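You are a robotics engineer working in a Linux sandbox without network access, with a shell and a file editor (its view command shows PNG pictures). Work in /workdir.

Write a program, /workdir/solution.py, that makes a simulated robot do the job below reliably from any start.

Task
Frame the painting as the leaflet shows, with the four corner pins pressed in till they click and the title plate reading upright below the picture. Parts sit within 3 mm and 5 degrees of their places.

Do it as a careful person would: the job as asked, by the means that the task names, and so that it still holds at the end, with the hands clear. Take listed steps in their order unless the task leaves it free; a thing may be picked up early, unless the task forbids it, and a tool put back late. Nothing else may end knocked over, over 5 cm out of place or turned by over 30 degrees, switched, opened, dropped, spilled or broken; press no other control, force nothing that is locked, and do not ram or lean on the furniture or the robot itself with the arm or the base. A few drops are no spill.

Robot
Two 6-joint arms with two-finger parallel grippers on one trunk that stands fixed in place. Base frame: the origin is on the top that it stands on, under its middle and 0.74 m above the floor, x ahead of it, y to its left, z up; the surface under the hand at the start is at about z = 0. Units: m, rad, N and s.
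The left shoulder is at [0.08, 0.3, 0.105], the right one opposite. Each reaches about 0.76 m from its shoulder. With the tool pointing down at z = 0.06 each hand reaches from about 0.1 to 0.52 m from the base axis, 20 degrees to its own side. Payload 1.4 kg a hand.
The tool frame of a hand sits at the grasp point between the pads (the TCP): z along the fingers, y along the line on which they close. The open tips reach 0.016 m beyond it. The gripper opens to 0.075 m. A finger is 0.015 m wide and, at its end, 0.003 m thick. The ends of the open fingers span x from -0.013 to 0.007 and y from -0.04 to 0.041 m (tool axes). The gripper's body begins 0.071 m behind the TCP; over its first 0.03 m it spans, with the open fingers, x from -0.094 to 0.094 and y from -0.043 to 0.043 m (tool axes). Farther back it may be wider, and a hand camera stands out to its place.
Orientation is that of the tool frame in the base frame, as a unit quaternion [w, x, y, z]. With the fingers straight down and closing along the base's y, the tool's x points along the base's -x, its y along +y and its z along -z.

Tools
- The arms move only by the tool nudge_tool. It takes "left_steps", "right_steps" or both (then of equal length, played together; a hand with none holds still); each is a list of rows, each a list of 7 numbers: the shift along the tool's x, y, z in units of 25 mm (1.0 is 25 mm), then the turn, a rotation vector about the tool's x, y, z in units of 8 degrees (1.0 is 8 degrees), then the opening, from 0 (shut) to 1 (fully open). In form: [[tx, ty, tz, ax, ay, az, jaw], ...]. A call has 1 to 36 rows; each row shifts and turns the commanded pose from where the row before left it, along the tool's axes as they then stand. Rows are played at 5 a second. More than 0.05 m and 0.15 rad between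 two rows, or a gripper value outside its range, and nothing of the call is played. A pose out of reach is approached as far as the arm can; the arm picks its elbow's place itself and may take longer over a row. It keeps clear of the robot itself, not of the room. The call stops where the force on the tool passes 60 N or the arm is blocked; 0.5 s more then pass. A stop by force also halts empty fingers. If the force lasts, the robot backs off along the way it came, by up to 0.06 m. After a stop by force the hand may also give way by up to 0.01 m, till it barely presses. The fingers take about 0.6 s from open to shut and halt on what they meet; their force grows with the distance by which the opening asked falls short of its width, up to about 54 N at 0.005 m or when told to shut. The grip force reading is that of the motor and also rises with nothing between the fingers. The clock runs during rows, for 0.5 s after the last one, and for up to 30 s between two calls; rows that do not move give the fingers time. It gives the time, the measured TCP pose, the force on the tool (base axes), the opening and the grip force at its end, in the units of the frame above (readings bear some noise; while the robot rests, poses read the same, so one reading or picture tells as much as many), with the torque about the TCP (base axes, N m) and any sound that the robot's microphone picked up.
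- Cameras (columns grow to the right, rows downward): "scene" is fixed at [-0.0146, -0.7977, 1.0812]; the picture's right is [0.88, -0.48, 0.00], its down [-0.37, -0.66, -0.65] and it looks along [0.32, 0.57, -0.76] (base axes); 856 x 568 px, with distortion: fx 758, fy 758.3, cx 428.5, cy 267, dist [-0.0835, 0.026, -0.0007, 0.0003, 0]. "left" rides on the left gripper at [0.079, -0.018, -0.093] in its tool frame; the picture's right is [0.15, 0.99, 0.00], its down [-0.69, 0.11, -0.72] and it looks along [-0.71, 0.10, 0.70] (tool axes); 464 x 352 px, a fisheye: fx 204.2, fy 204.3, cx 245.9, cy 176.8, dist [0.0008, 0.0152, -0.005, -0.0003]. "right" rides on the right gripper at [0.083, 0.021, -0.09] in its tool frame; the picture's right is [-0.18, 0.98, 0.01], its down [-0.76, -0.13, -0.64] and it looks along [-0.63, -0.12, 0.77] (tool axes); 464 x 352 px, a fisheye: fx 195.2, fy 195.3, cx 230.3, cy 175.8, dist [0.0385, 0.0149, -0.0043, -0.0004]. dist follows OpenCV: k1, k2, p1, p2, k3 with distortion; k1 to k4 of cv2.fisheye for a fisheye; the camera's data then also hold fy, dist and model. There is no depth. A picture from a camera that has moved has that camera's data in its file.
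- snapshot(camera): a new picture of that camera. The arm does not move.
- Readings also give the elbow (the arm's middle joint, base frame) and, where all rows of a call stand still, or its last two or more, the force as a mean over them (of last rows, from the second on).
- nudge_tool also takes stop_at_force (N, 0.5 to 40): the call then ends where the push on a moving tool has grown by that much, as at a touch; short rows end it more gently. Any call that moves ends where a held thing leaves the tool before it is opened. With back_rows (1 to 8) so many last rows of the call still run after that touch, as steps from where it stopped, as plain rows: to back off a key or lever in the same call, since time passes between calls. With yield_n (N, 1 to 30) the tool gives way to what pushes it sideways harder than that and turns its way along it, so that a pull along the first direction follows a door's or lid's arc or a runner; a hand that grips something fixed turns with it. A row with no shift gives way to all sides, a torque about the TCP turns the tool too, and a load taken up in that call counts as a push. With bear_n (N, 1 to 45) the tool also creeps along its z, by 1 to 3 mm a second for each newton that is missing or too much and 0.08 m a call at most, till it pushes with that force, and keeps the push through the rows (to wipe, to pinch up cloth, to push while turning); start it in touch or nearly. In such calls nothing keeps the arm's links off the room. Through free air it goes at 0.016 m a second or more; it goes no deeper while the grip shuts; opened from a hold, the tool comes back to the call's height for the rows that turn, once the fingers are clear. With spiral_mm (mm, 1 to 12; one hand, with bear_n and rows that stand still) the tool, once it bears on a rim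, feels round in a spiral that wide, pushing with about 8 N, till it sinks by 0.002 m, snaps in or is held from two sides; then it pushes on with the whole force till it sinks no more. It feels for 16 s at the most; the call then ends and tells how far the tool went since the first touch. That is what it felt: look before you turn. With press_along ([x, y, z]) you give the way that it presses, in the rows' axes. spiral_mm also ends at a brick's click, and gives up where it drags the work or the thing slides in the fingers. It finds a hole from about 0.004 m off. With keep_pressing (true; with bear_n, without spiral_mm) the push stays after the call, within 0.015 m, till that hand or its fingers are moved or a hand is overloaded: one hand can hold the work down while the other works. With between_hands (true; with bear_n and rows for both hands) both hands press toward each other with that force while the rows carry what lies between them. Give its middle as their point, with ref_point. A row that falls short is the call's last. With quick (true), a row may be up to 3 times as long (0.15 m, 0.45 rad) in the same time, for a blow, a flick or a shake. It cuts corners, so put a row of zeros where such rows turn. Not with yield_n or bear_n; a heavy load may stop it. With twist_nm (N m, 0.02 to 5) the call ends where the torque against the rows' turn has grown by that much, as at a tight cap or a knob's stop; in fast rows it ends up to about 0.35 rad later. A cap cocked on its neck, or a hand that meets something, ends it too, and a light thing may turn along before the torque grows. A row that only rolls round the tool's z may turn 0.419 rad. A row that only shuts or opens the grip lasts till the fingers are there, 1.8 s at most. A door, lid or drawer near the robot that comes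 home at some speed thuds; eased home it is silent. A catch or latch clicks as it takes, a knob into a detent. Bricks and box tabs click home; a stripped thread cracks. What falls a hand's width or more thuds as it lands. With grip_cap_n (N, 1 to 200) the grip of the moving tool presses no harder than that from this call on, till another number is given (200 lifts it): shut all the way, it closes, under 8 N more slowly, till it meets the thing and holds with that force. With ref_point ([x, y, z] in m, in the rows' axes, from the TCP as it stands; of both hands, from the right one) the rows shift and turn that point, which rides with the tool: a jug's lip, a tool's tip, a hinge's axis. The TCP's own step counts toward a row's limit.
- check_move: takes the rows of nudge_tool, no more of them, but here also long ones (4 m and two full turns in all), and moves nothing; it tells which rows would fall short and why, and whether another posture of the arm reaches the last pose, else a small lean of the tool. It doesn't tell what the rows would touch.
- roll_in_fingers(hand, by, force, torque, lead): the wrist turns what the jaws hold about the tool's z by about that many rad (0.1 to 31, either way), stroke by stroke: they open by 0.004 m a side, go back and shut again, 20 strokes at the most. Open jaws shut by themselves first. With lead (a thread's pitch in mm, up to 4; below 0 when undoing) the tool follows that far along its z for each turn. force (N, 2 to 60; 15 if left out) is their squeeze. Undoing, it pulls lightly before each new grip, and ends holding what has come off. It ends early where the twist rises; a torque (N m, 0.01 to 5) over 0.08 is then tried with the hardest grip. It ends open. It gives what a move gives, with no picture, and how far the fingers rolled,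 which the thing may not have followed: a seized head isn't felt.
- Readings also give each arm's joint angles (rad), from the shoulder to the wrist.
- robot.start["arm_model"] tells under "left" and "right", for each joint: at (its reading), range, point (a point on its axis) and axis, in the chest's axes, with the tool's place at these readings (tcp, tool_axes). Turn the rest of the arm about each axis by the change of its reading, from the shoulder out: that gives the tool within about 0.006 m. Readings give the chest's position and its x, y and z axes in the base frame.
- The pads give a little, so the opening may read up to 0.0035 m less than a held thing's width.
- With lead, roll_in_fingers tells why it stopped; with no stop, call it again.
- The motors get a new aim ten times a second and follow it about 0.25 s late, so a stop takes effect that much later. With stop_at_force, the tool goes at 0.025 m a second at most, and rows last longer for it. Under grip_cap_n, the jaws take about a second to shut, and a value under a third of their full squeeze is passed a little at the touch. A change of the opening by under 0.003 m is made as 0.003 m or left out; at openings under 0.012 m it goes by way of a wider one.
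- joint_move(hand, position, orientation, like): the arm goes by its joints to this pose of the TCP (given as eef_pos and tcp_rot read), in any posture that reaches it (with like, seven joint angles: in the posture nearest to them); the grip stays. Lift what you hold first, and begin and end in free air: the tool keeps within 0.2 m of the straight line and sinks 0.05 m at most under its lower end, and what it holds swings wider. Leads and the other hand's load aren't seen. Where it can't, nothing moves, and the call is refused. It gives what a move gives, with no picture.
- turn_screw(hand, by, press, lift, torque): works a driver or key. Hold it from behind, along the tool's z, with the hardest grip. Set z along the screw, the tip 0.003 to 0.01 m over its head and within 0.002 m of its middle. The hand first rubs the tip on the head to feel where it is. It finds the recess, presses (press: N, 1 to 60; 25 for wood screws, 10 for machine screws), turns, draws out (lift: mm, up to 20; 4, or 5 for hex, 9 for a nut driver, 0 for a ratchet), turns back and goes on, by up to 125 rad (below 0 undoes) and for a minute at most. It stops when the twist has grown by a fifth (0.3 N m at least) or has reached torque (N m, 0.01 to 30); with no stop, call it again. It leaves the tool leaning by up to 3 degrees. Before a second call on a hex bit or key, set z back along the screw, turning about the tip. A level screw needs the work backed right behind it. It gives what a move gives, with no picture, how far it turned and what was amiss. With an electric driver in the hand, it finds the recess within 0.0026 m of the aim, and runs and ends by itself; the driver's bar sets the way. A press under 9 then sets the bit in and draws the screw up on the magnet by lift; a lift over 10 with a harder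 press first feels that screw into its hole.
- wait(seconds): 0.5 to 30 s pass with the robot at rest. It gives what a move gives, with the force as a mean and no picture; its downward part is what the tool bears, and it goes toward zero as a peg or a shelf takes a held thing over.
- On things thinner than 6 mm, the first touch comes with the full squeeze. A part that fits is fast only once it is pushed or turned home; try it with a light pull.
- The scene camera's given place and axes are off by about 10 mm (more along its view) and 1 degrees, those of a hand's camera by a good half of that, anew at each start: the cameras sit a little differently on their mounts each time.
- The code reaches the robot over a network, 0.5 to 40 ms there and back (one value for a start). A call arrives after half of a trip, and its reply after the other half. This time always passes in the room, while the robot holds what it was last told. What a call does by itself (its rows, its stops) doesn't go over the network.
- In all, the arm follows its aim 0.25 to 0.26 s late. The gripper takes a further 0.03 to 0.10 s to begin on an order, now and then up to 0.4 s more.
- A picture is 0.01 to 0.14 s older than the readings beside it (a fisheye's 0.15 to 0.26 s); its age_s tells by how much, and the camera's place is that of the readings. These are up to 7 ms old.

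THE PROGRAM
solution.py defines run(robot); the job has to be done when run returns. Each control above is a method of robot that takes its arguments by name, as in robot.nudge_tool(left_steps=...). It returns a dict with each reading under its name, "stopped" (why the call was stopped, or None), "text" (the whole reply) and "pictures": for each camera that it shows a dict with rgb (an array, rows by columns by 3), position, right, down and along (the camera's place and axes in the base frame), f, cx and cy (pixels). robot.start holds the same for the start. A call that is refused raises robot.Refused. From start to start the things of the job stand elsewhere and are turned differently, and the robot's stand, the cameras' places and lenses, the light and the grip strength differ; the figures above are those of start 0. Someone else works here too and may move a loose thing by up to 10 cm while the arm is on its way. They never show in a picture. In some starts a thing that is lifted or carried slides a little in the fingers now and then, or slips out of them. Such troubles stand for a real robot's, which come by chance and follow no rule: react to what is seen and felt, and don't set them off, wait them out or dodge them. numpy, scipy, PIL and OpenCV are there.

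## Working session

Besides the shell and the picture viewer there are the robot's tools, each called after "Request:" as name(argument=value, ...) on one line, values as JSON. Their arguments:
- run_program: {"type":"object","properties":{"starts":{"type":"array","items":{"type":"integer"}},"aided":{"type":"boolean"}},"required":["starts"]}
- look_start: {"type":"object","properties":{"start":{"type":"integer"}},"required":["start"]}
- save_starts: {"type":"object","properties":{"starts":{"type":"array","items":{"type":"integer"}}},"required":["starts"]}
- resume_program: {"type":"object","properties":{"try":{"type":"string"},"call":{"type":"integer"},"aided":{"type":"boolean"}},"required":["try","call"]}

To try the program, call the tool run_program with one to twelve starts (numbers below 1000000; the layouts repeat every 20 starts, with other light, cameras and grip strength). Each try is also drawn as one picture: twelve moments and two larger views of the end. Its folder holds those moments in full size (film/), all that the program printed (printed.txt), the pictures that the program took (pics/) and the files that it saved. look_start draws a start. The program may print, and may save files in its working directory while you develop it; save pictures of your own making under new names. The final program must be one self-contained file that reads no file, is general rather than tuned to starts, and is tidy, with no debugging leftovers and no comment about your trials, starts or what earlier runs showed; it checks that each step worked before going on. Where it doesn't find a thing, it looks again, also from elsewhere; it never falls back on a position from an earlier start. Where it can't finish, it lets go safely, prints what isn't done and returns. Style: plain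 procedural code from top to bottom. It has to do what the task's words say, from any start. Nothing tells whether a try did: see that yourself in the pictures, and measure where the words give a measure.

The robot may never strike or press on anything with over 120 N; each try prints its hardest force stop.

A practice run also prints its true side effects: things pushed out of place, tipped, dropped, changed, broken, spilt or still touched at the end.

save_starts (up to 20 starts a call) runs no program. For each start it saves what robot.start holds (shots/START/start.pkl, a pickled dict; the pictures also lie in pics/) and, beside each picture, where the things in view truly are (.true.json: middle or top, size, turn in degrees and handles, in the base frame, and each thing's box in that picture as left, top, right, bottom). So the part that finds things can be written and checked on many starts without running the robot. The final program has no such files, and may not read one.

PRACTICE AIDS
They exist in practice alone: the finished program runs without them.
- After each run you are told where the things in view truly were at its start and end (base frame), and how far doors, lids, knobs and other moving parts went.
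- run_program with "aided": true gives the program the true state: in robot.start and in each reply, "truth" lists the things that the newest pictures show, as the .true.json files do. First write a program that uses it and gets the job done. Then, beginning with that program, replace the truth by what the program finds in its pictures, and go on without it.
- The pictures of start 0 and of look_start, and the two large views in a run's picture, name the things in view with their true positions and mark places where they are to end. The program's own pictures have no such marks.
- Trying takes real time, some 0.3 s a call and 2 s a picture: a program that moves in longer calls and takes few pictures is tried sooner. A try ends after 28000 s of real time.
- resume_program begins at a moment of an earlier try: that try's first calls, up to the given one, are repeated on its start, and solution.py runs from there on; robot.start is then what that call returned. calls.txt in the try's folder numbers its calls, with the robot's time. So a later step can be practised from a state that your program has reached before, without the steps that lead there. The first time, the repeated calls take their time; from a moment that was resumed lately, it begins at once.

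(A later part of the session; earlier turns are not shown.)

```bash
cd /workdir && cat src/50_painting.py src/55_calibrate.py src/58_parts.py src/59_holes.py
```

```text
# ---------------------------------------------------------------- the painting as a landmark

TEXEL = 0.0005


def canvas_outline(scale, kind):
    """The raised canvas against its mount and, for an exact fit, the mount's four holes."""
    def outline_for(eye):
        rows = []
        for a, b in zip(SIGNS, SIGNS[1:] + SIGNS[:1]):
            out = np.r_[np.add(a, b) / 2, 0]
            a, b = np.r_[a * CANVAS, 0] * scale, np.r_[b * CANVAS, 0] * scale
            top = UP * CANVAS_TOP * scale * ((eye - a) @ out < 0)
            rows.append(edge(a + top, b + top, out, kind))
        if kind == ANY_STEP:
            rows += [rim(np.r_[sign * CORNER, 0] * scale, HOLE_RADIUS * scale, count=24) for sign in SIGNS]
        return np.vstack(rows)
    return outline_for


def spot_painting(view, guess, scale, span, turns):
    """Search round a guess for sky over grass inside a brown border. Returns the pose and the likeness."""
    cell = 0.004
    x, y, _ = np.moveaxis(grid(MOUNT * scale + 0.012, cell) / scale, -1, 0)
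    pattern = np.zeros(x.shape + (2,), np.float32) + np.float32([0.12, 0.3])
    pattern[(abs(x) < MOUNT[0]) & (abs(y) < MOUNT[1])] = (0.3, 0.3)
    inside = (abs(x) < CANVAS[0]) & (abs(y) < CANVAS[1])
    pattern[inside] = (-0.1, -0.12)
    pattern[inside & (y < -0.018)] = (-0.15, 0.7)
    weights = np.float32([1, 0.4])
    places, best = grid(MOUNT * scale + 0.012 + span, cell), (-1.0, guess)
    for angle in turns:
        plane = guess @ turn(z=angle)
        seen = sample(hues(blur(view.log, 1)), pixels(view, put(plane, places)))
        _, score, _, (column, row) = cv2.minMaxLoc(cv2.matchTemplate(seen * weights, pattern * weights, cv2.TM_CCOEFF_NORMED))
        if score > best[0]:
            best = score, plane @ frame(places[row + x.shape[0] // 2, column + x.shape[1] // 2])
    return best[1], best[0]


def painting_by_edges(job, view, guess):
    """The painting's pose as one view has it, or None."""
    leeway = np.r_[[0.02] * 3, [4 * DEG] * 3]
    pose, _ = fit([view], guess, canvas_outline(job.scale, WARMER), leeway, (14, 9, 5, 3))
    pose, share = fit([view], pose, canvas_outline(job.scale, ANY_STEP), leeway, (2, 1.5))
    return pose if share > 0.6 else None


def find_painting(job):
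    """Find the painting roughly with the scene camera, or failing that with the hands' cameras."""
    for name in ("scene", "left", "right", "scene"):
        view = look(job, name)
        pose, likeness = spot_painting(view, flat(0.38, 0, 0.01, -np.pi / 2), job.scale, np.array([0.45, 0.2]), np.arange(-30, 31, 3) * DEG)
        pose = painting_by_edges(job, view, pose) if likeness > 0.35 else None
        if pose is not None:
            middle = put(frame((0, 0, 0.01)), on_plane(view, pixels(view, pose[:3, 3]), frame((0, 0, 0.01))))
            job.painting = job.board = flat(*middle, heading(pose))
            return
        for arm in job.arms:
            park(job, arm)
    raise Trouble("the painting was not found")


def detail(grey):
    """Fine structure with shading and exposure taken out, as bytes."""
    band = blur(grey, 0.7) - blur(grey, 4)
    return np.uint8(np.clip(128 + 45 * band / np.sqrt(blur(band * band, 6) + 0.02 ** 2), 0, 255))


def grey(view):
    return view.log @ np.float32([0.5, 0.4, 0.1])


def learn_canvas(job, views):
    """Merge views whose poses are known into a picture of the canvas, and pick spots on it to track."""
    places = grid(CANVAS, TEXEL) + UP * CANVAS_TOP
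    points = put(job.painting, places * job.scale)
    total, weights = 0.0, 1e-12
    for view in views:
        at = pixels(view, points)
        clear = sample(blur(cv2.erode(view.clear, np.ones((25, 25)), borderValue=0), 4), at)
        weight = clear * ((view.pose[2, 3] - points[..., 2]) / norm(points - view.pose[:3, 3]) ** 2) ** 4
        total, weights = total + weight * sample(grey(view), at), weights + weight
    job.canvas = np.float32(total / weights)
    inner = np.uint8((np.abs(places[..., :2]) < CANVAS - 0.007).all(-1))
    spots = cv2.goodFeaturesToTrack(blur(job.canvas, 1), 450, 0.002, 9, mask=inner, blockSize=11)[:, 0].astype(int)
    job.spots = places[spots[:, 1], spots[:, 0]]


def follow_spots(job, view, levels):
    """Find the canvas's spots in a view, starting from where its pose puts them. Returns points and pixels."""
    height, width = view.clear.shape
    coarse = np.stack(np.meshgrid(np.arange(0.5, width, 2), np.arange(0.5, height, 2)), -1)
    place = on_plane(view, coarse, job.painting @ frame(UP * CANVAS_TOP * job.scale))[..., :2] / job.scale
    texel = cv2.resize(np.float32((place + CANVAS) / TEXEL), (2 * width, 2 * height))
    drawn = cv2.resize(cv2.remap(job.canvas, texel, None, cv2.INTER_LINEAR, borderMode=cv2.BORDER_REPLICATE), (width, height), interpolation=cv2.INTER_AREA)
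    shown = view.clear * np.uint8((np.abs(cv2.resize(place, (width, height))) < CANVAS - 0.002).all(-1))
    pair = [detail(np.where(shown, image, blur(image * shown, 5) / (blur(shown, 5) + 1e-6))) for image in (drawn, grey(view))]
    points = put(job.painting, job.spots * job.scale)
    points = points[sample(cv2.erode(shown, np.ones((7, 7))), pixels(view, points)) > 0]
    if len(points) == 0:
        return points, np.zeros((0, 2))
    found, status, error = cv2.calcOpticalFlowPyrLK(*pair, np.float32(pixels(view, points))[:, None], None, winSize=(11, 11), maxLevel=levels)
    good = (status.ravel() > 0) & (error.ravel() < 20)
    return points[good], found[good, 0]


def anchor(job, view):
    """Correct a view's pose by the canvas in it. Tells whether enough of the canvas was seen."""
    first = view.pose
    pivot = frame() if view.arm is None else inv(view.arm.mount)
    for levels in (2, 0):
        points, found = follow_spots(job, view, levels)

        def residuals(change):
            camera = nudged(first @ pivot, change) @ inv(pivot)
            return (project(view.picture, put(inv(camera), points)) - found).ravel() / 0.3, change / np.r_[[0.0015] * 3, [0.3 * DEG] * 3]

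        change, _ = solve(residuals, 6)
        view.agree = (norm(residuals(change)[0].reshape(-1, 2)) < 1.5).sum()
        if view.agree < 25:
            view.pose = first
            return False
        view.pose = nudged(first @ pivot, change) @ inv(pivot)
    return True




def follow_painting(job, view):
    """Put the painting, and all that sits on it, where the view's hand finds it. Tells whether it was seen."""
    reckoned = view.pose
    if not anchor(job, view):
        guess, likeness = spot_painting(view, job.painting, job.scale, 0.11, np.arange(-20, 21, 2) * DEG)
        pose = painting_by_edges(job, view, guess) if likeness > 0.35 else None
        view.pose = reckoned if pose is None else job.painting @ inv(pose) @ reckoned
        if pose is None or not anchor(job, view):
            view.pose = reckoned
            return False
    seen, felt = (camera @ inv(view.arm.mount) for camera in (view.pose, reckoned))
    change = flat(*felt[:3, 3], heading(felt @ inv(seen))) @ frame(-seen[:3, 3])
    job.painting, view.pose = change @ job.painting, change @ view.pose
    for part in job.parts:
        if part.seat is not None:
            part.pose = change @ part.pose
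    return True
# ---------------------------------------------------------------- getting to know the arms

def study_postures(job, arm, picture, count):
    """Postures, as unlike each other as may be, from which the hand's camera sees most of the canvas."""
    rng = np.random.default_rng(0)
    border = put(job.painting, canvas_outline(job.scale, WARMER)(UP)[:, :3])
    blank = SimpleNamespace(picture=picture, clear=cv2.erode(hand_mask(arm, picture, FULL_OPENING), np.ones((21, 21)), borderValue=0))
    options = []
    for _ in range(2500):
        place = job.painting[:3, 3] + rng.uniform([-0.15, -0.35, 0.08], [0.1, 0.35, 0.17])
        bearing = math.atan2(*(place - arm.base)[1::-1])
        lean, side, roll = rng.uniform([-0.15, -0.5, -1.6], [0.6, 0.5, 1.6])
        hand = flat(*place, bearing) @ turn(y=-lean) @ turn(x=side) @ turn(z=roll) @ DOWN
        joints = joints_for(arm, hand)
        if slack(arm, joints) > 0.08:
            blank.pose = hand @ arm.mount
            options.append((in_sight(blank, border).mean() - 1.5 * norm(blank.pose[:3, 3] - job.painting[:3, 3]), joints))
    options.sort(key=lambda option: -option[0])
    options = np.array([joints for _, joints in options[:70] if elbow_room(job, arm, joints, FULL_OPENING) > 0.04])
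    chosen = [options[0]]
    while len(chosen) < count:
        chosen.append(options[cdist(options * [2, 2, 1, 2, 2, 1], np.multiply(chosen, [2, 2, 1, 2, 2, 1])).min(1).argmax()])
    return sorted(chosen, key=lambda joints: joints[5])


def stand_of(arm, errors):
    """How an arm stands, given its joint offsets and a small shift and tilt. It reads about true at its rest pose."""
    rest = joints_of(arm, frame((0.4, 0.3 * arm.side, 0.13)) @ DOWN)
    shift = (tool_of(arm, rest) - tool_of(arm, rest + errors[:6]))[:3, 3] + errors[6:9]
    return frame(arm.base + shift, rot([*errors[9:11], 0])) @ frame(-arm.base)


def fit_arms(job, views):
    """Fit the arms' errors, the camera mounts and the painting's place and scale to what the views saw of the painting."""
    seen = [inv(job.painting) @ view.pose for view in views]
    leeway = np.r_[np.array([0.5, 0.5, 0.7, 3, 2, 3]) * DEG, [0.002] * 3, [0.3 * DEG] * 2, [0.005] * 3, [0.6 * DEG] * 3]

    def unpack(x):
        return flat(*(job.painting[:3, 3] + x[:3]), heading(job.painting) + x[3]), job.scale + x[4], dict(left=x[5:22], right=x[22:])

    def camera(painting, scale, local):
        return painting @ frame(local[:3, 3] * scale / job.scale, local[:3, :3])

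    def residuals(x):
        painting, scale, own = unpack(x)
        stands = {arm.name: stand_of(arm, own[arm.name]) for arm in job.arms}
        misses = []
        for view, local in zip(views, seen):
            arm, errors = view.arm, own[view.arm.name]
            reckoned = nudged(stands[arm.name] @ tool_of(arm, view.joints + errors[:6]) @ arm.stated_mount, errors[11:])
            off = inv(reckoned) @ camera(painting, scale, local)
            misses.append(np.r_[off[:3, 3] / 0.001, rotvec(off) / (0.25 * DEG)])
        return np.concatenate(misses), np.r_[(painting[2, 3] - 0.012) / 0.01, (scale - 0.97) / 0.03, x[5:] / np.tile(leeway, 2)]

    x, _ = solve(residuals, 39, 6)
    job.misfit = residuals(x)[0].reshape(-1, 6)
    painting, scale, own = unpack(x)
    for view, local in zip(views, seen):
        view.pose = camera(painting, scale, local)
    job.painting, job.board, job.scale = painting, painting, scale
    for arm in job.arms:
        arm.offset, arm.stand = own[arm.name][:6], stand_of(arm, own[arm.name])
        arm.mount = inv(arm.tip) @ nudged(arm.stated_mount, own[arm.name][11:])


def balance_colours(job, views):
    """From now on, the hands' pictures show the board as grey."""
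    board = grid(BOARD * job.scale, 0.005).reshape(-1, 3)
    board = put(job.painting, board[~within(board, MOUNT + 0.01)] + UP * BOARD_TOP)
    for arm in job.arms:
        log = np.vstack([sample(view.log, pixels(view, board))[in_sight(view, board)] for view in views if view.arm is arm])
        arm.cast = np.exp(np.median(log - log.mean(1, keepdims=True), axis=0))


def calibrate(job):
    """Look at the painting from many postures to learn where the hands and their cameras truly are."""
    views = []
    for arm in job.arms:
        park(job, other(job, arm))
        for joints in study_postures(job, arm, arm.lens, 10):
            travel(job, arm, joints, FULL_OPENING)
            view = look(job, arm.name)
            guess, _ = spot_painting(view, job.painting, job.scale, 0.06, np.arange(-10, 11, 2) * DEG)
            pose = painting_by_edges(job, view, guess)
            if pose is not None:
                view.pose = job.painting @ inv(pose) @ view.pose
                views.append(view)
                fit_arms(job, views)
        own = [view for view in views if view.arm is arm]
        if len(own) < 4:
            raise Trouble(f"the {arm.name} camera could not make out the painting")
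    for _ in range(2):
        learn_canvas(job, views)
        for view in views:
            anchor(job, view)
    learn_canvas(job, views)
    fit_arms(job, views)
    balance_colours(job, views)
    return views


def make_job(robot):
    job = SimpleNamespace(robot=robot, arms=[make_arm(robot.start, name) for name in ("left", "right")], holds={},
                          parts=[make_part(name, kind) for name, kind, count in KIT for _ in range(count)],
                          painting=flat(0.38, 0, 0.01, -np.pi / 2), scale=0.97, dice=np.random.default_rng(0))
    job.board = job.painting
    take_readings(job, robot.start)
    for arm in job.arms:
        arm.lens = robot.start["pictures"][arm.name]
        arm.stated_mount = inv(arm.aim) @ stated_pose(arm.lens)
        arm.mount = inv(arm.tip) @ arm.stated_mount
    return job




# ---------------------------------------------------------------- the parts
# A rail's frame lies in the middle of its underside, a pin's under its head, the plate's under its block; z is up
# once the part is in place, and x runs along rails and plate.

def make_part(name, kind):
    part = SimpleNamespace(name=name, kind=kind, pose=None, grip=None, seat=None, done=False)
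    if kind == "pin":
        boxes = [((-0.0085, -0.0085, 0), (0.0085, 0.0085, HEAD[-1][1])), ((-0.003, -0.003, SHAFT[-1][1]), (0.003, 0.003, 0))]
        part.solids = [turned(HEAD), turned(SHAFT)]
    elif kind == "plate":
        boxes = [(PLATE * [-1, -1, 0], PLATE), ((-PEG_PLACE - 0.002, -0.002, PEG[-1][1]), (PEG_PLACE + 0.002, 0.002, -0.005))]
        part.solids = [np.array(list(product(*zip(*boxes[0]))))] + [turned(PEG) + (x, 0, 0) for x in (-PEG_PLACE, PEG_PLACE)]
    else:
        part.span = CORNER[int(kind == "short")]
        end, lap = part.span + OVERHANG, RAIL_HEIGHT / 2 * (kind == "short")
        stretches = [(-end, -part.span - NOTCH_HALF), (NOTCH_HALF - part.span, part.span - NOTCH_HALF), (part.span + NOTCH_HALF, end)]
        boxes = [((a, -RAIL_HALF, 0), (b, RAIL_HALF, RAIL_HEIGHT)) for a, b in stretches]
        boxes.append(((-end, -RAIL_HALF, lap), (end, RAIL_HALF, lap + RAIL_HEIGHT / 2)))
    part.boxes, part.is_rail = np.array(boxes), kind not in ("pin", "plate")
    part.points = rail_edges(kind)[:, :3] if part.is_rail else np.vstack(part.solids)
    part.middle = (part.points.min(0) + part.points.max(0)) / 2 if kind != "pin" else UP * 0.004
    return part


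def turned(profile):
    """Points of a round body given by radii and heights."""
    return np.vstack([rim(UP * height, radius, count=24)[:, :3] for radius, height in profile])


@lru_cache
def rail_edges(kind):
    """A rail's edges as an outline, with the normals of the two faces that meet at each point."""
    span, side = CORNER[int(kind == "short")], np.array([0, RAIL_HALF, 0])
    half = [(span + OVERHANG, 0), (span + OVERHANG, 1), (span + NOTCH_HALF, 1), (span + NOTCH_HALF, 0.5),
            (span - NOTCH_HALF, 0.5), (span - NOTCH_HALF, 1)]
    corners = half + [(-x, z) for x, z in half[::-1]]
    if kind == "short":
        corners = [(x, 1 - z) for x, z in corners[::-1]]
    corners = np.array([(x, 0, z * RAIL_HEIGHT) for x, z in corners])
    normals = unit(np.cross(corners - np.roll(corners, -1, 0), side))
    pieces = []
    for a, b, normal, last in zip(corners, np.roll(corners, -1, 0), normals, np.roll(normals, 1, 0)):
        pieces += [(edge(a + k * side, b + k * side, UP, ANY_STEP, 0.008), normal, unit(k * side)) for k in (-1, 1)]
        pieces.append((edge(a - side, a + side, UP, ANY_STEP, 0.004), last, normal))
    for k in (-1, 1):
        inlay = edge((0.022 - span, k * INLAY, RAIL_HEIGHT), (span - 0.022, k * INLAY, RAIL_HEIGHT), unit(side), GOLD_LINE, 0.007)
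        pieces += [(inlay, UP, UP), (rim((k * span, 0, RAIL_HEIGHT / (1 + (kind != "short"))), HOLE_RADIUS), UP, UP)]
    return np.vstack([np.c_[rows, np.tile(np.r_[a, b], (len(rows), 1))] for rows, a, b in pieces])


def hidden(eye, points, boxes):
    """Which points have one of the boxes between them and the eye."""
    way = eye - points + 1e-9
    a, b = (boxes[:, None, 0] + 3e-4 - points) / way, (boxes[:, None, 1] - 3e-4 - points) / way
    return (np.maximum(a, b).min(-1).clip(max=1) > np.minimum(a, b).max(-1).clip(min=0)).any(0)


def rail_outline(part, eye, by_colour):
    rows = rail_edges(part.kind).copy()
    first, second = (((eye - rows[:, :3]) * rows[:, k:k + 3]).sum(1) > 0 for k in (10, 13))
    rows[first & ~second, 6:9] = -rows[first & ~second, 13:16]
    rows[second & ~first, 6:9] = -rows[second & ~first, 10:13]
    crease = first & second & (rows[:, 9] == ANY_STEP)
    rows[crease, 6:9] = rows[crease, 10:13] - rows[crease, 13:16]
    if by_colour:
        rows[first != second, 9] = WARMER
    return rows[(first | second) & ~hidden(eye, rows[:, :3], part.boxes), :10]


def silhouette(solids, eye, kind):
    """The outer edge of a group of convex bodies."""
    ahead = unit(-eye)
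    right = unit(np.cross(ahead, [0.31, 0.53, 0.79]))
    axes = np.c_[right, np.cross(ahead, right)]

    def flatten(points):
        return np.float32((points - eye) @ axes / ((points - eye) @ ahead)[:, None] * norm(eye) * 1000)

    hulls = [solid[cv2.convexHull(flatten(solid), returnPoints=False).ravel()] for solid in solids]
    rows = []
    for hull in hulls:
        steps = np.roll(hull, -1, 0) - hull
        starts = np.r_[0, np.cumsum(norm(steps @ axes))]
        marks = np.arange(0.0007, starts[-1], 0.0015)
        which = np.searchsorted(starts, marks) - 1
        points = hull[which] + steps[which] * ((marks - starts[which]) / np.diff(starts)[which])[:, None]
        outer = [all(cv2.pointPolygonTest(flatten(o), point.tolist(), True) < -0.7 for o in hulls if o is not hull)
                 for point in flatten(points)]
        rows.append(np.c_[points, unit(steps[which]), unit(np.cross(steps[which], ahead)), np.full(len(points), kind)][outer])
    return np.vstack(rows)


def outline_of(job, part, local, by_colour, pose=None):
    """A part's outline for any eye, in a frame where the part has the local pose, less what rails hide of it at a pose."""
    rails = [rail for rail in job.parts if rail.is_rail and rail is not part and rail.pose is not None and pose is not None]

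    def outline_for(eye):
        eye = put(inv(local), eye) / job.scale
        if part.is_rail:
            rows = rail_outline(part, eye, by_colour)
        else:
            rows = silhouette(part.solids, eye, LESS_GOLD if by_colour else ANY_STEP)
        for rail in rails:
            there = put(inv(rail.pose) @ pose, np.vstack([eye, rows[:, :3]]) * job.scale) / job.scale
            rows = rows[~hidden(there[0], there[1:], rail.boxes)]
        return np.c_[put(local, rows[:, :3] * job.scale), rows[:, 3:6] @ local[:3, :3].T, rows[:, 6:9] @ local[:3, :3].T, rows[:, 9]]
    return outline_for


def length_axis(part, pose):
    return pose[:3, 2 if part.kind == "pin" else 0]


def level_frame(part, pose):
    """A level frame at the part, with x along its length."""
    along = length_axis(part, pose)
    return flat(*put(pose, part.middle), math.atan2(along[1], along[0]))


def locate(job, part, views, guess, pivot, leeway, rounds=5):
    """Find a part near a guess. leeway gives the doubt along and about the pivot's axes, in mm and degrees.

    A rail's pivot has its x along the rail. Returns the pose and a score from 0 (nothing like it) to 1.
    """
    leeway = np.multiply(leeway, [0.001] * 3 + [DEG] * 3)
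    local = inv(pivot) @ guess
    rough, exact = (outline_of(job, part, local, by_colour, guess) for by_colour in (True, False))
    start, _ = search(job.dice, views, pivot, rough, leeway, rounds)
    along = shift_by_holes(job, part, views, start @ local) if part.is_rail else None
    if along is not None:
        start, leeway[0] = frame(along) @ start, 0.0003
        pivot = pivot @ frame(((inv(pivot) @ start)[0, 3], 0, 0))
        start, _ = search(job.dice, views, start, rough, leeway / 2, 2)
    start, _ = fit(views, start, rough, leeway, (2,), pivot)
    start, _ = fit(views, start, exact, leeway, (1.5, 1.5), pivot)
    return start @ local, search(job.dice, views, start, rough, leeway * 1e-3, 1)[1]


# ---------------------------------------------------------------- holes as point marks

def darkness(view, pose, points, radius):
    """How much darker than all round it the picture is at each point of the pose's frame; zero where that is not in sight."""
    ring = np.vstack([np.zeros(3), rim(np.zeros(3), 1.8 * radius, count=8)[:, :3]])
    at = project(view.picture, np.float32(put(inv(view.pose) @ pose, points[:, None] + ring)))
    light = sample(blur(view.log[..., 0], 0.8), at)
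    return np.tanh(np.maximum(light[:, 1:].min(1) - light[:, 0], 0) / 0.4) * sample(view.clear, at).all(1)


def find_hole(views, pose, radius, reach):
    """Find a hole within reach (x, y, z) of a pose. Returns its middle and how many views show it."""
    points = np.stack(np.meshgrid(*[np.arange(-r, r + 1e-6, 0.001) for r in reach]), -1).reshape(-1, 3)
    dark = np.array([darkness(view, pose, points, radius) for view in views])
    best = (dark.sum(0) - 3 * norm(points)).argmax()
    shown, pose = [view for view, seen in zip(views, dark[:, best]) if seen > 0.3], pose @ frame(points[best])
    if shown:
        leeway = np.r_[np.clip(reach, 1e-5, 0.002), [1e-4] * 3]
        pose, _ = fit(shown, pose, lambda eye: rim(np.zeros(3), radius, count=24), leeway, (2, 1.5))
    return pose[:3, 3], len(shown)


def holes_of(job, part, pose):
    """The upper ends of a rail's two pin holes."""
    return put(pose, np.array([[k * part.span, 0, RAIL_HEIGHT / (1 + (part.kind == "long"))] for k in (-1, 1)]) * job.scale)


def shift_by_holes(job, part, views, pose):
    """The shift along its length that brings a rail's holes to where the views show them, or None."""
    places = grid((0.08, 0.002), 0.001)
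    dark = [max(0.0, pose[2, 2]) * np.max([darkness(view, pose, places.reshape(-1, 3) + hole, HOLE_RADIUS * job.scale) for view in views], axis=0)
            for hole in holes_of(job, part, frame())]
    dark, shifts = np.reshape(dark, (2,) + places.shape[:2]).max(1), places[0, :, 0]
    worth = np.where(np.abs(shifts) < 0.024, dark.sum(0), 2 * dark.min(0)) - 5 * np.abs(shifts)
    return pose[:3, 0] * shifts[worth.argmax()] if worth.max() > 0.45 else None
```

```bash
cd /workdir && cat src/60_survey.py src/62_looks.py src/70_grasps.py
```

```text
# ---------------------------------------------------------------- finding the parts

MAP_CELL = 0.003
ENOUGH = dict(long=0.52, short=0.52, plate=0.55, pin=0.66)


def look_round(job):
    """Views from above that cover all that the arms can reach."""
    views = []
    for arm in job.arms[::-1]:
        park(job, other(job, arm))
        for x, y in ((0.17, -0.14), (0.2, 0.08), (0.38, 0.1), (0.38, -0.12), (0.28, 0.0)):
            patch = put(job.board, grid((0.14, 0.14), 0.028).reshape(-1, 3) + (-arm.side * x, y, 0.0))
            covered = sum((view_quality(view, patch) for view in views), job.dice.uniform(size=len(patch)))
            view = go_and_look(job, arm, np.vstack([patch.mean(0), patch[np.argsort(covered)[:50]]]), 0.25, height=0.09)
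            views += [view] if view else []
    return views


def view_quality(view, points):
    """How closely and how squarely a view shows the ground at these points."""
    clear = sample(blur(cv2.erode(view.clear, np.ones((9, 9)), borderValue=0), 2), pixels(view, points))
    return clear * (view.pose[2, 3] - points[..., 2]) / norm(points - view.pose[:3, 3]) ** 2


def behind(view, obstacle, points):
    into, half = obstacle
    return hidden(put(into, view.pose[:3, 3]), put(into, points).reshape(-1, 3), np.array([[-half, half]])).reshape(points.shape[:-1])


def colour_map(job, views, places):
    """The colours that the views show at places given in the painting's frame."""
    points = put(job.board, places)
    total, weights = 0.0, 0.01
    for view in views:
        weight = (view_quality(view, points) * ~behind(view, leaflet(job), points))[..., None] ** 3
        total, weights = total + weight * sample(blur(view.log, 0.7), pixels(view, points)), weights + weight
    return np.float32(total / weights)


def rail_likeness(job, colours, places):
    """Rails are warmer in colour than the table and the canvas, and darker than the board and the mount."""
    on_board, local = within(places, BOARD * job.scale + 0.002), put(inv(job.painting) @ job.board, places)
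    on_painting, on_canvas = within(local, MOUNT * job.scale + 0.003), within(local, CANVAS * job.scale - 0.003)
    warm, light = warmth(colours), colours[..., 1]
    dark = (cv2.morphologyEx(light, cv2.MORPH_CLOSE, np.ones((31, 31))) - light) / 0.6 + warm / 0.3
    dark[on_painting] -= np.percentile(dark[on_painting & ~on_canvas], 40)
    return np.where(on_board & ~on_canvas, dark, (warm - np.median(warm[~on_board & (light > 2)])) / 0.2) * (light > 2)


def sightings(job, colours, places, part, count):
    """The level frames at which a colour map most looks like the part."""
    likeness = np.tanh(np.maximum(rail_likeness(job, colours, places) if part.is_rail else brass(colours) / 0.3, 0))
    half = part.points.max(0)[:2] * job.scale
    angles = np.arange(0, 180, dict(pin=180, plate=10).get(part.kind, 3)) * DEG
    responses = []
    for angle in angles:
        over = np.abs(put(turn(z=-angle), grid([half[0] + 0.02] * 2, MAP_CELL))[..., :2]) - half
        inner, ring, ends = over.max(-1) < 0, (over.max(-1) > 0.003) & (over.max(-1) < 0.013), 1 + 3 * (over[..., 0] > -0.015)
        responses.append(cv2.filter2D(likeness, -1, inner * ends / (inner * ends).sum() - ring * ends / (ring * ends).sum()))
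    best, angle = np.max(responses, axis=0), angles[np.argmax(responses, axis=0)]
    found = []
    while len(found) < count and best.max() > 0.1:
        peak = np.unravel_index(best.argmax(), best.shape)
        found.append(flat(*places[peak], angle[peak]))
        best[within(put(inv(found[-1]), places), half * 1.2 + 0.004)] = 0
    return [job.board @ level for level in found]


def lying(job, part, level, roll):
    """The part's pose when it lies along a level frame, rolled by an angle, on whatever is there."""
    things, poses = floors(job) + fixtures(job)[:2], []
    for pitch in np.array([0, 0.5, -0.5, 1, -1, 1.5, -1.5, 2.5, -2.5, 3.5, -3.5, 5, -5] if part.is_rail else [0]) * DEG:
        pose = level @ turn(y=pitch) @ turn(x=roll) @ turn(y=np.pi / 2 * (part.kind == "pin")) @ frame(-part.middle * job.scale)
        inside = [(put(into @ pose, part.points * job.scale), half) for into, half in things]
        poses.append(raised(pose, max((half[2] - points[within(points, half[:2]), 2]).max(initial=-1) for points, half in inside)))
    return min(poses, key=lambda pose: put(pose, part.middle * job.scale)[2])


def best_views(job, views, part, pose):
    """The two views that show a part best."""
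    points = put(pose, part.points * job.scale)
    worth = [(view_quality(view, points) * ~behind(view, fixtures(job)[-1], points)).mean() * in_sight(view, points).mean() for view in views]
    return [views[i] for i in np.argsort(worth)[:-3:-1] if worth[i] > 0.5 * max(worth)]


def identify(job, views, part, level):
    """Try the ways in which the part could lie at a level frame. Returns the best pose and its score."""
    if part.kind == "pin":
        guesses = [(lying(job, part, level @ turn(z=angle * DEG), 0.0), 1.0) for angle in range(0, 360, 45)]
        leeway = (4, 4, 1.5, 0.1, 6, 20)
    elif part.kind == "plate":
        guesses = [(lying(job, part, level, roll * DEG), 1.0) for roll in (0, 45, -45, 90, -90, 180)]
        leeway = (4, 4, 1.5, 8, 3, 6)
    else:
        guesses = [(lying(job, part, level, roll * DEG), 1.0 if roll == 0 else 0.8) for roll in (0, 90, -90, 180)]
        leeway = (6, 4, 2, 1, 1, 2)
    best = None, 0.0
    for guess, trust in guesses:
        fits = [locate(job, part, [view], guess, level_frame(part, guess), leeway, 6) for view in best_views(job, views, part, guess)]
        score = trust * np.mean([score for _, score in fits] or [0])
        if score > best[1]:
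            best = fits[0][0], score
    return best


def same_place(job, part, pose, known):
    """Whether a part at this pose would mostly be where a known part is."""
    mine, theirs = moved(pose, part_balls(job, part)), moved(known.pose, part_balls(job, known))
    return (cdist(mine[:, :2], theirs[:, :2]) < theirs[:, 3] + 0.004 * (part.is_rail or not known.is_rail)).any(1) @ mine[:, 3] > 0.4 * mine[:, 3].sum()


def find_parts(job, views):
    """Give the parts whose place is not known the best fitting places in the views."""
    places = grid((0.66, 0.39), MAP_CELL)
    colours = colour_map(job, views, places)
    for kinds, count in ((("long", "short"), 6), (("plate",), 3), (("pin",), 10)):
        options = []
        for kind in kinds:
            for part in [part for part in job.parts if part.kind == kind and part.pose is None][:1]:
                options += [identify(job, views, part, level) + (kind,) for level in sightings(job, colours, places, part, count)]
        for pose, score, kind in sorted(options, key=lambda option: -option[1]):
            for part in [part for part in job.parts if part.kind == kind and part.pose is None][:1]:
                if score > ENOUGH[kind] and not any(same_place(job, part, pose, known) for known in job.parts if known.pose is not None):
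                    part.pose, part.score = pose, score


def find_all(job, parts):
    """Make sure that at least one of the parts has been found, looking round again where none has."""
    for _ in range(3):
        if any(part.pose is not None for part in parts):
            return
        find_parts(job, look_round(job))
    if all(part.pose is None for part in parts):
        raise Trouble(f"the {parts[0].name} was not found")


def find_again(job, part, views):
    """Refine a part's pose in fresh views, or search them for it where it has moved. Tells whether it was found."""
    leeway = dict(pin=(6, 6, 1.5, 0.1, 5, 12), plate=(5, 5, 1.5, 4, 2, 5)).get(part.kind, (5, 5, 1.5, 0.5, 1.5, 4))
    pose, part.score = locate(job, part, views, part.pose, level_frame(part, part.pose), leeway, 8)
    keep("again", job, part, views)  #DEBUG
    if part.score < ENOUGH[part.kind] - 0.12 * (part.seat is not None):
        say("  not at its place", part.name, round(part.score, 2))  #DEBUG
        part.pose = part.seat = None
        find_parts(job, views)
        return part.pose is not None
    resting = lying(job, part, level_frame(part, pose), round(math.atan2(pose[2, 1], pose[2, 2]) / (np.pi / 2)) * np.pi / 2)
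    if part.is_rail and norm(holes_of(job, part, resting) - holes_of(job, part, pose)).max() < 0.006:
        pose, _ = locate(job, part, views, resting, level_frame(part, resting), (3, 2, 0.05, 0.05, 0.03, 1), 3)
    part.pose = pose
    return True


def nearer_arm_first(job, point):
    return sorted(job.arms, key=lambda arm: norm(arm.base - point))


def close_look(job, points, distance, liking=from_above, height=0.05):
    """A view of the points by the nearer arm that is free and can take one, or None."""
    for arm in nearer_arm_first(job, points[0]):
        if arm.held is None:
            if other(job, arm).held is None:
                park(job, other(job, arm))
            view = go_and_look(job, arm, points, distance, liking, height)
            if view is not None:
                return view
    return None


def inspect(job, part):
    """Take a close look at a lying part. Returns the view if the part was found in it."""
    points = put(part.pose, np.vstack([part.middle, part.points[::5]]) * job.scale)
    view = close_look(job, points, 0.17 if part.is_rail else 0.15)
    if view is None:
        raise Trouble(f"no camera can get near the {part.name}")
    return view if find_again(job, part, [view]) else None


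def views_of_painting(job, marks, distance):
    """Views tied to the canvas that show each of the marks on the frame from two well separated sides."""
    views, rings = [], np.vstack([rim(mark, 0.012, count=12)[:, :3] for mark in marks])
    points = np.vstack([marks.mean(0), rings, put(job.painting, grid(CANVAS * job.scale * 0.7, 0.07).reshape(-1, 3))])

    def liking(eye, target):
        apart = [norm(unit(eye - mark) - unit(view.pose[:3, 3] - mark)) for view in views for mark in marks]
        return 0.5 * min(apart + [0.8]) + min(unit(eye - marks)[:, 2].min(), 0.65)

    for _ in range(4):
        view = close_look(job, points, distance, liking)
        if view is not None and (anchor if views else follow_painting)(job, view):
            views.append(view)
        if np.min(sum(in_sight(view, rings).reshape(len(marks), -1).all(1) for view in views)) >= 2:
            break
    if not views:
        raise Trouble("the painting is out of sight")
    return views


def sort_long_rails(job):
    """Returns the plain long rail and the one that is drilled for the plate."""
    rails = [part for part in job.parts if part.kind == "long"]
    for part in rails:
        find_all(job, [part])
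        view = inspect(job, part)
        if view is None:
            raise Trouble(f"the {part.name} has gone from its place")
        places = grid((0.006, 0.003), 0.001).reshape(-1, 3) + UP * RAIL_HEIGHT * job.scale
        part.drilled = sum(darkness(view, part.pose, places + (x * job.scale, 0, 0), PEG_HOLE) for x in (-PEG_PLACE, PEG_PLACE)).max()
    say("drilled", [round(part.drilled, 2) for part in rails])  #DEBUG
    return sorted(rails, key=lambda part: part.drilled)


# ---------------------------------------------------------------- choosing how to hold a part

HOVER = 0.035


def holds_for(job, part):
    """All ways to hold a part: the arm, the hand's pose in the part's frame, the width between the pads and a cost."""
    if part.kind in job.holds:
        return job.holds[part.kind]
    if part.is_rail:
        places = np.r_[np.arange(-0.075, 0.08, 0.025), -part.span - 0.02, part.span + 0.02]
        pinches = [(frame((x, 0, 0)) @ turn(x=roll), width, 8 * abs(x) + 3 * (abs(x) > 0.1) + roll) for x in places
                   for roll, width in ((0, 2 * RAIL_HALF), (np.pi / 2, RAIL_HEIGHT))]
    elif part.kind == "pin":
        pinches = [(frame(), 2 * HEAD[0][0], 0.0),
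                   (frame(part.boxes.mean((0, 1)) * 2 - part.middle) @ turn(x=np.pi / 2), HEAD[-1][1] - SHAFT[-1][1], 3.0)]
    else:
        body = frame(UP * PLATE[2] / 2 - part.middle)
        pinches = [(body, 2 * PLATE[1], 0.0), (body @ turn(z=np.pi / 2), 2 * PLATE[0], 1.0), (body @ turn(x=np.pi / 2), PLATE[2], 1.0)]
    holds = job.holds[part.kind] = []
    for arm, (pinch, width, cost), lean, flip, depth in product(job.arms, pinches, range(0, 360, 9), (0, np.pi), (0.004, 0.002, 0.0)):
        hand = frame(part.middle) @ pinch
        hand = frame(hand[:3, 3] * job.scale, hand[:3, :3]) @ turn(y=lean * DEG) @ turn(z=flip) @ DOWN @ frame(UP * depth)
        room = gap(moved(hand, hand_shape(arm, 0)[-15:]), [block(frame(), part.points.min(0), part.points.max(0))])
        if room > 0.02:
            holds.append(SimpleNamespace(arm=arm, hand=hand, width=width * job.scale, cost=cost + 100 * (0.004 - depth) + 0.02 / room))
    return holds


def finger_room(arm, hand, opening, things):
    """The hand's room from obstacles, allowing for more doubt farther from the fingertips."""
    shape = hand_shape(arm, min(opening, FULL_OPENING))
    return gap(moved(hand, np.c_[shape[:, :3], shape[:, 3] - 0.04 * shape[:, 2]]), things)


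def strain(job, hold, pose, things, worst=np.inf):
    """How awkward it is to use a hold on a part at this pose; infinite where it cannot be done or exceeds the worst."""
    arm, hand = hold.arm, pose @ hold.hand
    cost = hold.cost + 3 * (1 + hand[2, 2])
    if hand[2, 2] > -0.5 or abs(hand[2, 1]) > 0.6 or cost > worst:
        return np.inf
    joints = joints_for(arm, hand)
    ease = min(slack(arm, joints), slack(arm, joints_for(arm, raised(hand, HOVER))))
    cost += 0.1 / max(ease, 0.01) + 5 * max(0, 0.9 - joints[2])
    if ease < 0.07 or cost > worst:
        return np.inf
    room = min(finger_room(arm, hand, hold.width + 0.008, things), finger_room(arm, hand, hold.width, things))
    if room < 0.001 or elbow_room(job, arm, joints, hold.width + 0.008, alone=True) < 0.004:
        return np.inf
    return cost + 0.002 / room + 3 * abs(hand[2, 1])


def alike(part, pose):
    """The poses in which a part looks the same as in this one."""
    return [pose @ turn(z=angle) for angle in np.arange(0, 2 * np.pi, 2 * np.pi / dict(pin=24, plate=1).get(part.kind, 2))]


def rolled(part, pose):
    """The poses that a lying part may have once the fingers have shut on it: they square a rail, and a pin is round."""
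    if part.kind == "pin":
        return [pose @ turn(z=math.atan2(pose[2, 1], pose[2, 0]) + angle * DEG) for angle in (0, -15, 15, -30, 30)]
    if part.is_rail:
        return [pose @ frame(part.middle) @ turn(x=-wrapped(math.atan2(pose[2, 1], pose[2, 2]), np.pi / 2)) @ frame(-part.middle)]
    return [pose]


def easiest(job, holds, poses, things, worst=np.inf):
    """For each hold that can be used at one of the poses: its least strain, the hold and that pose."""
    options = []
    for hold in holds:
        best = worst, None
        for pose in poses:
            cost = strain(job, hold, pose, things, best[0])
            if cost < best[0]:
                best = cost, pose
        options += [(best[0], hold, best[1])] * (best[1] is not None)
    return sorted(options, key=lambda option: option[0])


def things_near(job, part, pose):
    return [thing for thing in clutter(job, part) + floors(job) if distance_to(thing, pose[:3, 3]) < 0.25]


def best_move(job, part, takes, goals):
    """The cheapest of the ways to take a part that also lets it be set down at one of the goals, or None."""
    move, things = None, things_near(job, part, goals[0])
    for cost, hold, start in takes:
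        for more, _, goal in easiest(job, [hold], goals, things, move.cost - cost if move else np.inf):
            move = SimpleNamespace(cost=cost + more, hold=hold, start=start, goal=goal)
    return move


def ways_to_take(job, part, pose, holds):
    return easiest(job, holds, rolled(part, pose), things_near(job, part, pose))


def resting_places(job, part):
    """Poses, drawn at random, in which the part could lie on the board or the table well clear of everything."""
    balls, things = part_balls(job, part), clutter(job, part) + furniture(job) + [block(job.painting, *np.outer((-1, 1), np.r_[MOUNT + 0.01, 0.05]))]
    for x, y, yaw in job.dice.uniform([-0.4, -0.3, -np.pi], [0.5, 0.14, np.pi], (4000, 3)):
        level = flat(x, y, 0, yaw)
        ends = put(level, grid((np.abs(balls[:, :3]).max(), 0), 0.005)[0])
        if within(ends, BOARD * job.scale - 0.02).mean() > 0.8 or not within(ends, BOARD * job.scale + 0.025).any():
            pose = lying(job, part, job.board @ level, job.dice.choice([-np.pi / 2, np.pi / 2]) * (part.kind == "plate"))
            if gap(moved(pose, balls), things) > 0.025 and put(job.board, ends)[:, 0].min() > 0.14:
                yield pose


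def detour(job, part, takes, at_goal):
    """A move that lays the part down where it can be taken better, or None. at_goal lists the holds that suit its seat."""
    best = None
    for pose, _ in zip(resting_places(job, part), range(120)):
        onward, things = 25 + 5 * abs(pose[2, 2] - 1), things_near(job, part, pose)
        for cost, hold, _ in at_goal:
            onward = min([onward] + [cost + more for more, _, _ in easiest(job, [hold], rolled(part, pose), things, onward - cost)])
        move = best_move(job, part, takes, rolled(part, pose)) if best is None or onward < best.cost else None
        if move and (best is None or 0.6 * move.cost + onward < best.cost):
            best, best.cost = move, 0.6 * move.cost + onward
    return best


def handiness(job, part, goals):
    """A rough cost of getting the part to one of the goals, which are given in the painting's frame."""
    takes = ways_to_take(job, part, part.pose, holds_for(job, part))
    move = best_move(job, part, takes, [job.painting @ goal for goal in goals])
    return min(move.cost if move else 99, 7 + takes[0][0] if takes else 99)


def next_move(job, part, goals, detours):
    """The move that best brings the part on toward one of the goals, or None, and whether it ends there."""
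    holds = holds_for(job, part)
    takes = ways_to_take(job, part, part.pose, holds)
    direct = best_move(job, part, takes, goals)
    if not takes or direct and direct.cost < 6 + 3 * detours:
        return direct, True
    other_way = detour(job, part, takes, easiest(job, holds, goals, things_near(job, part, goals[0])))
    if direct and (other_way is None or direct.cost < other_way.cost + 2 + 3 * detours):
        return direct, True
    return other_way, False
```

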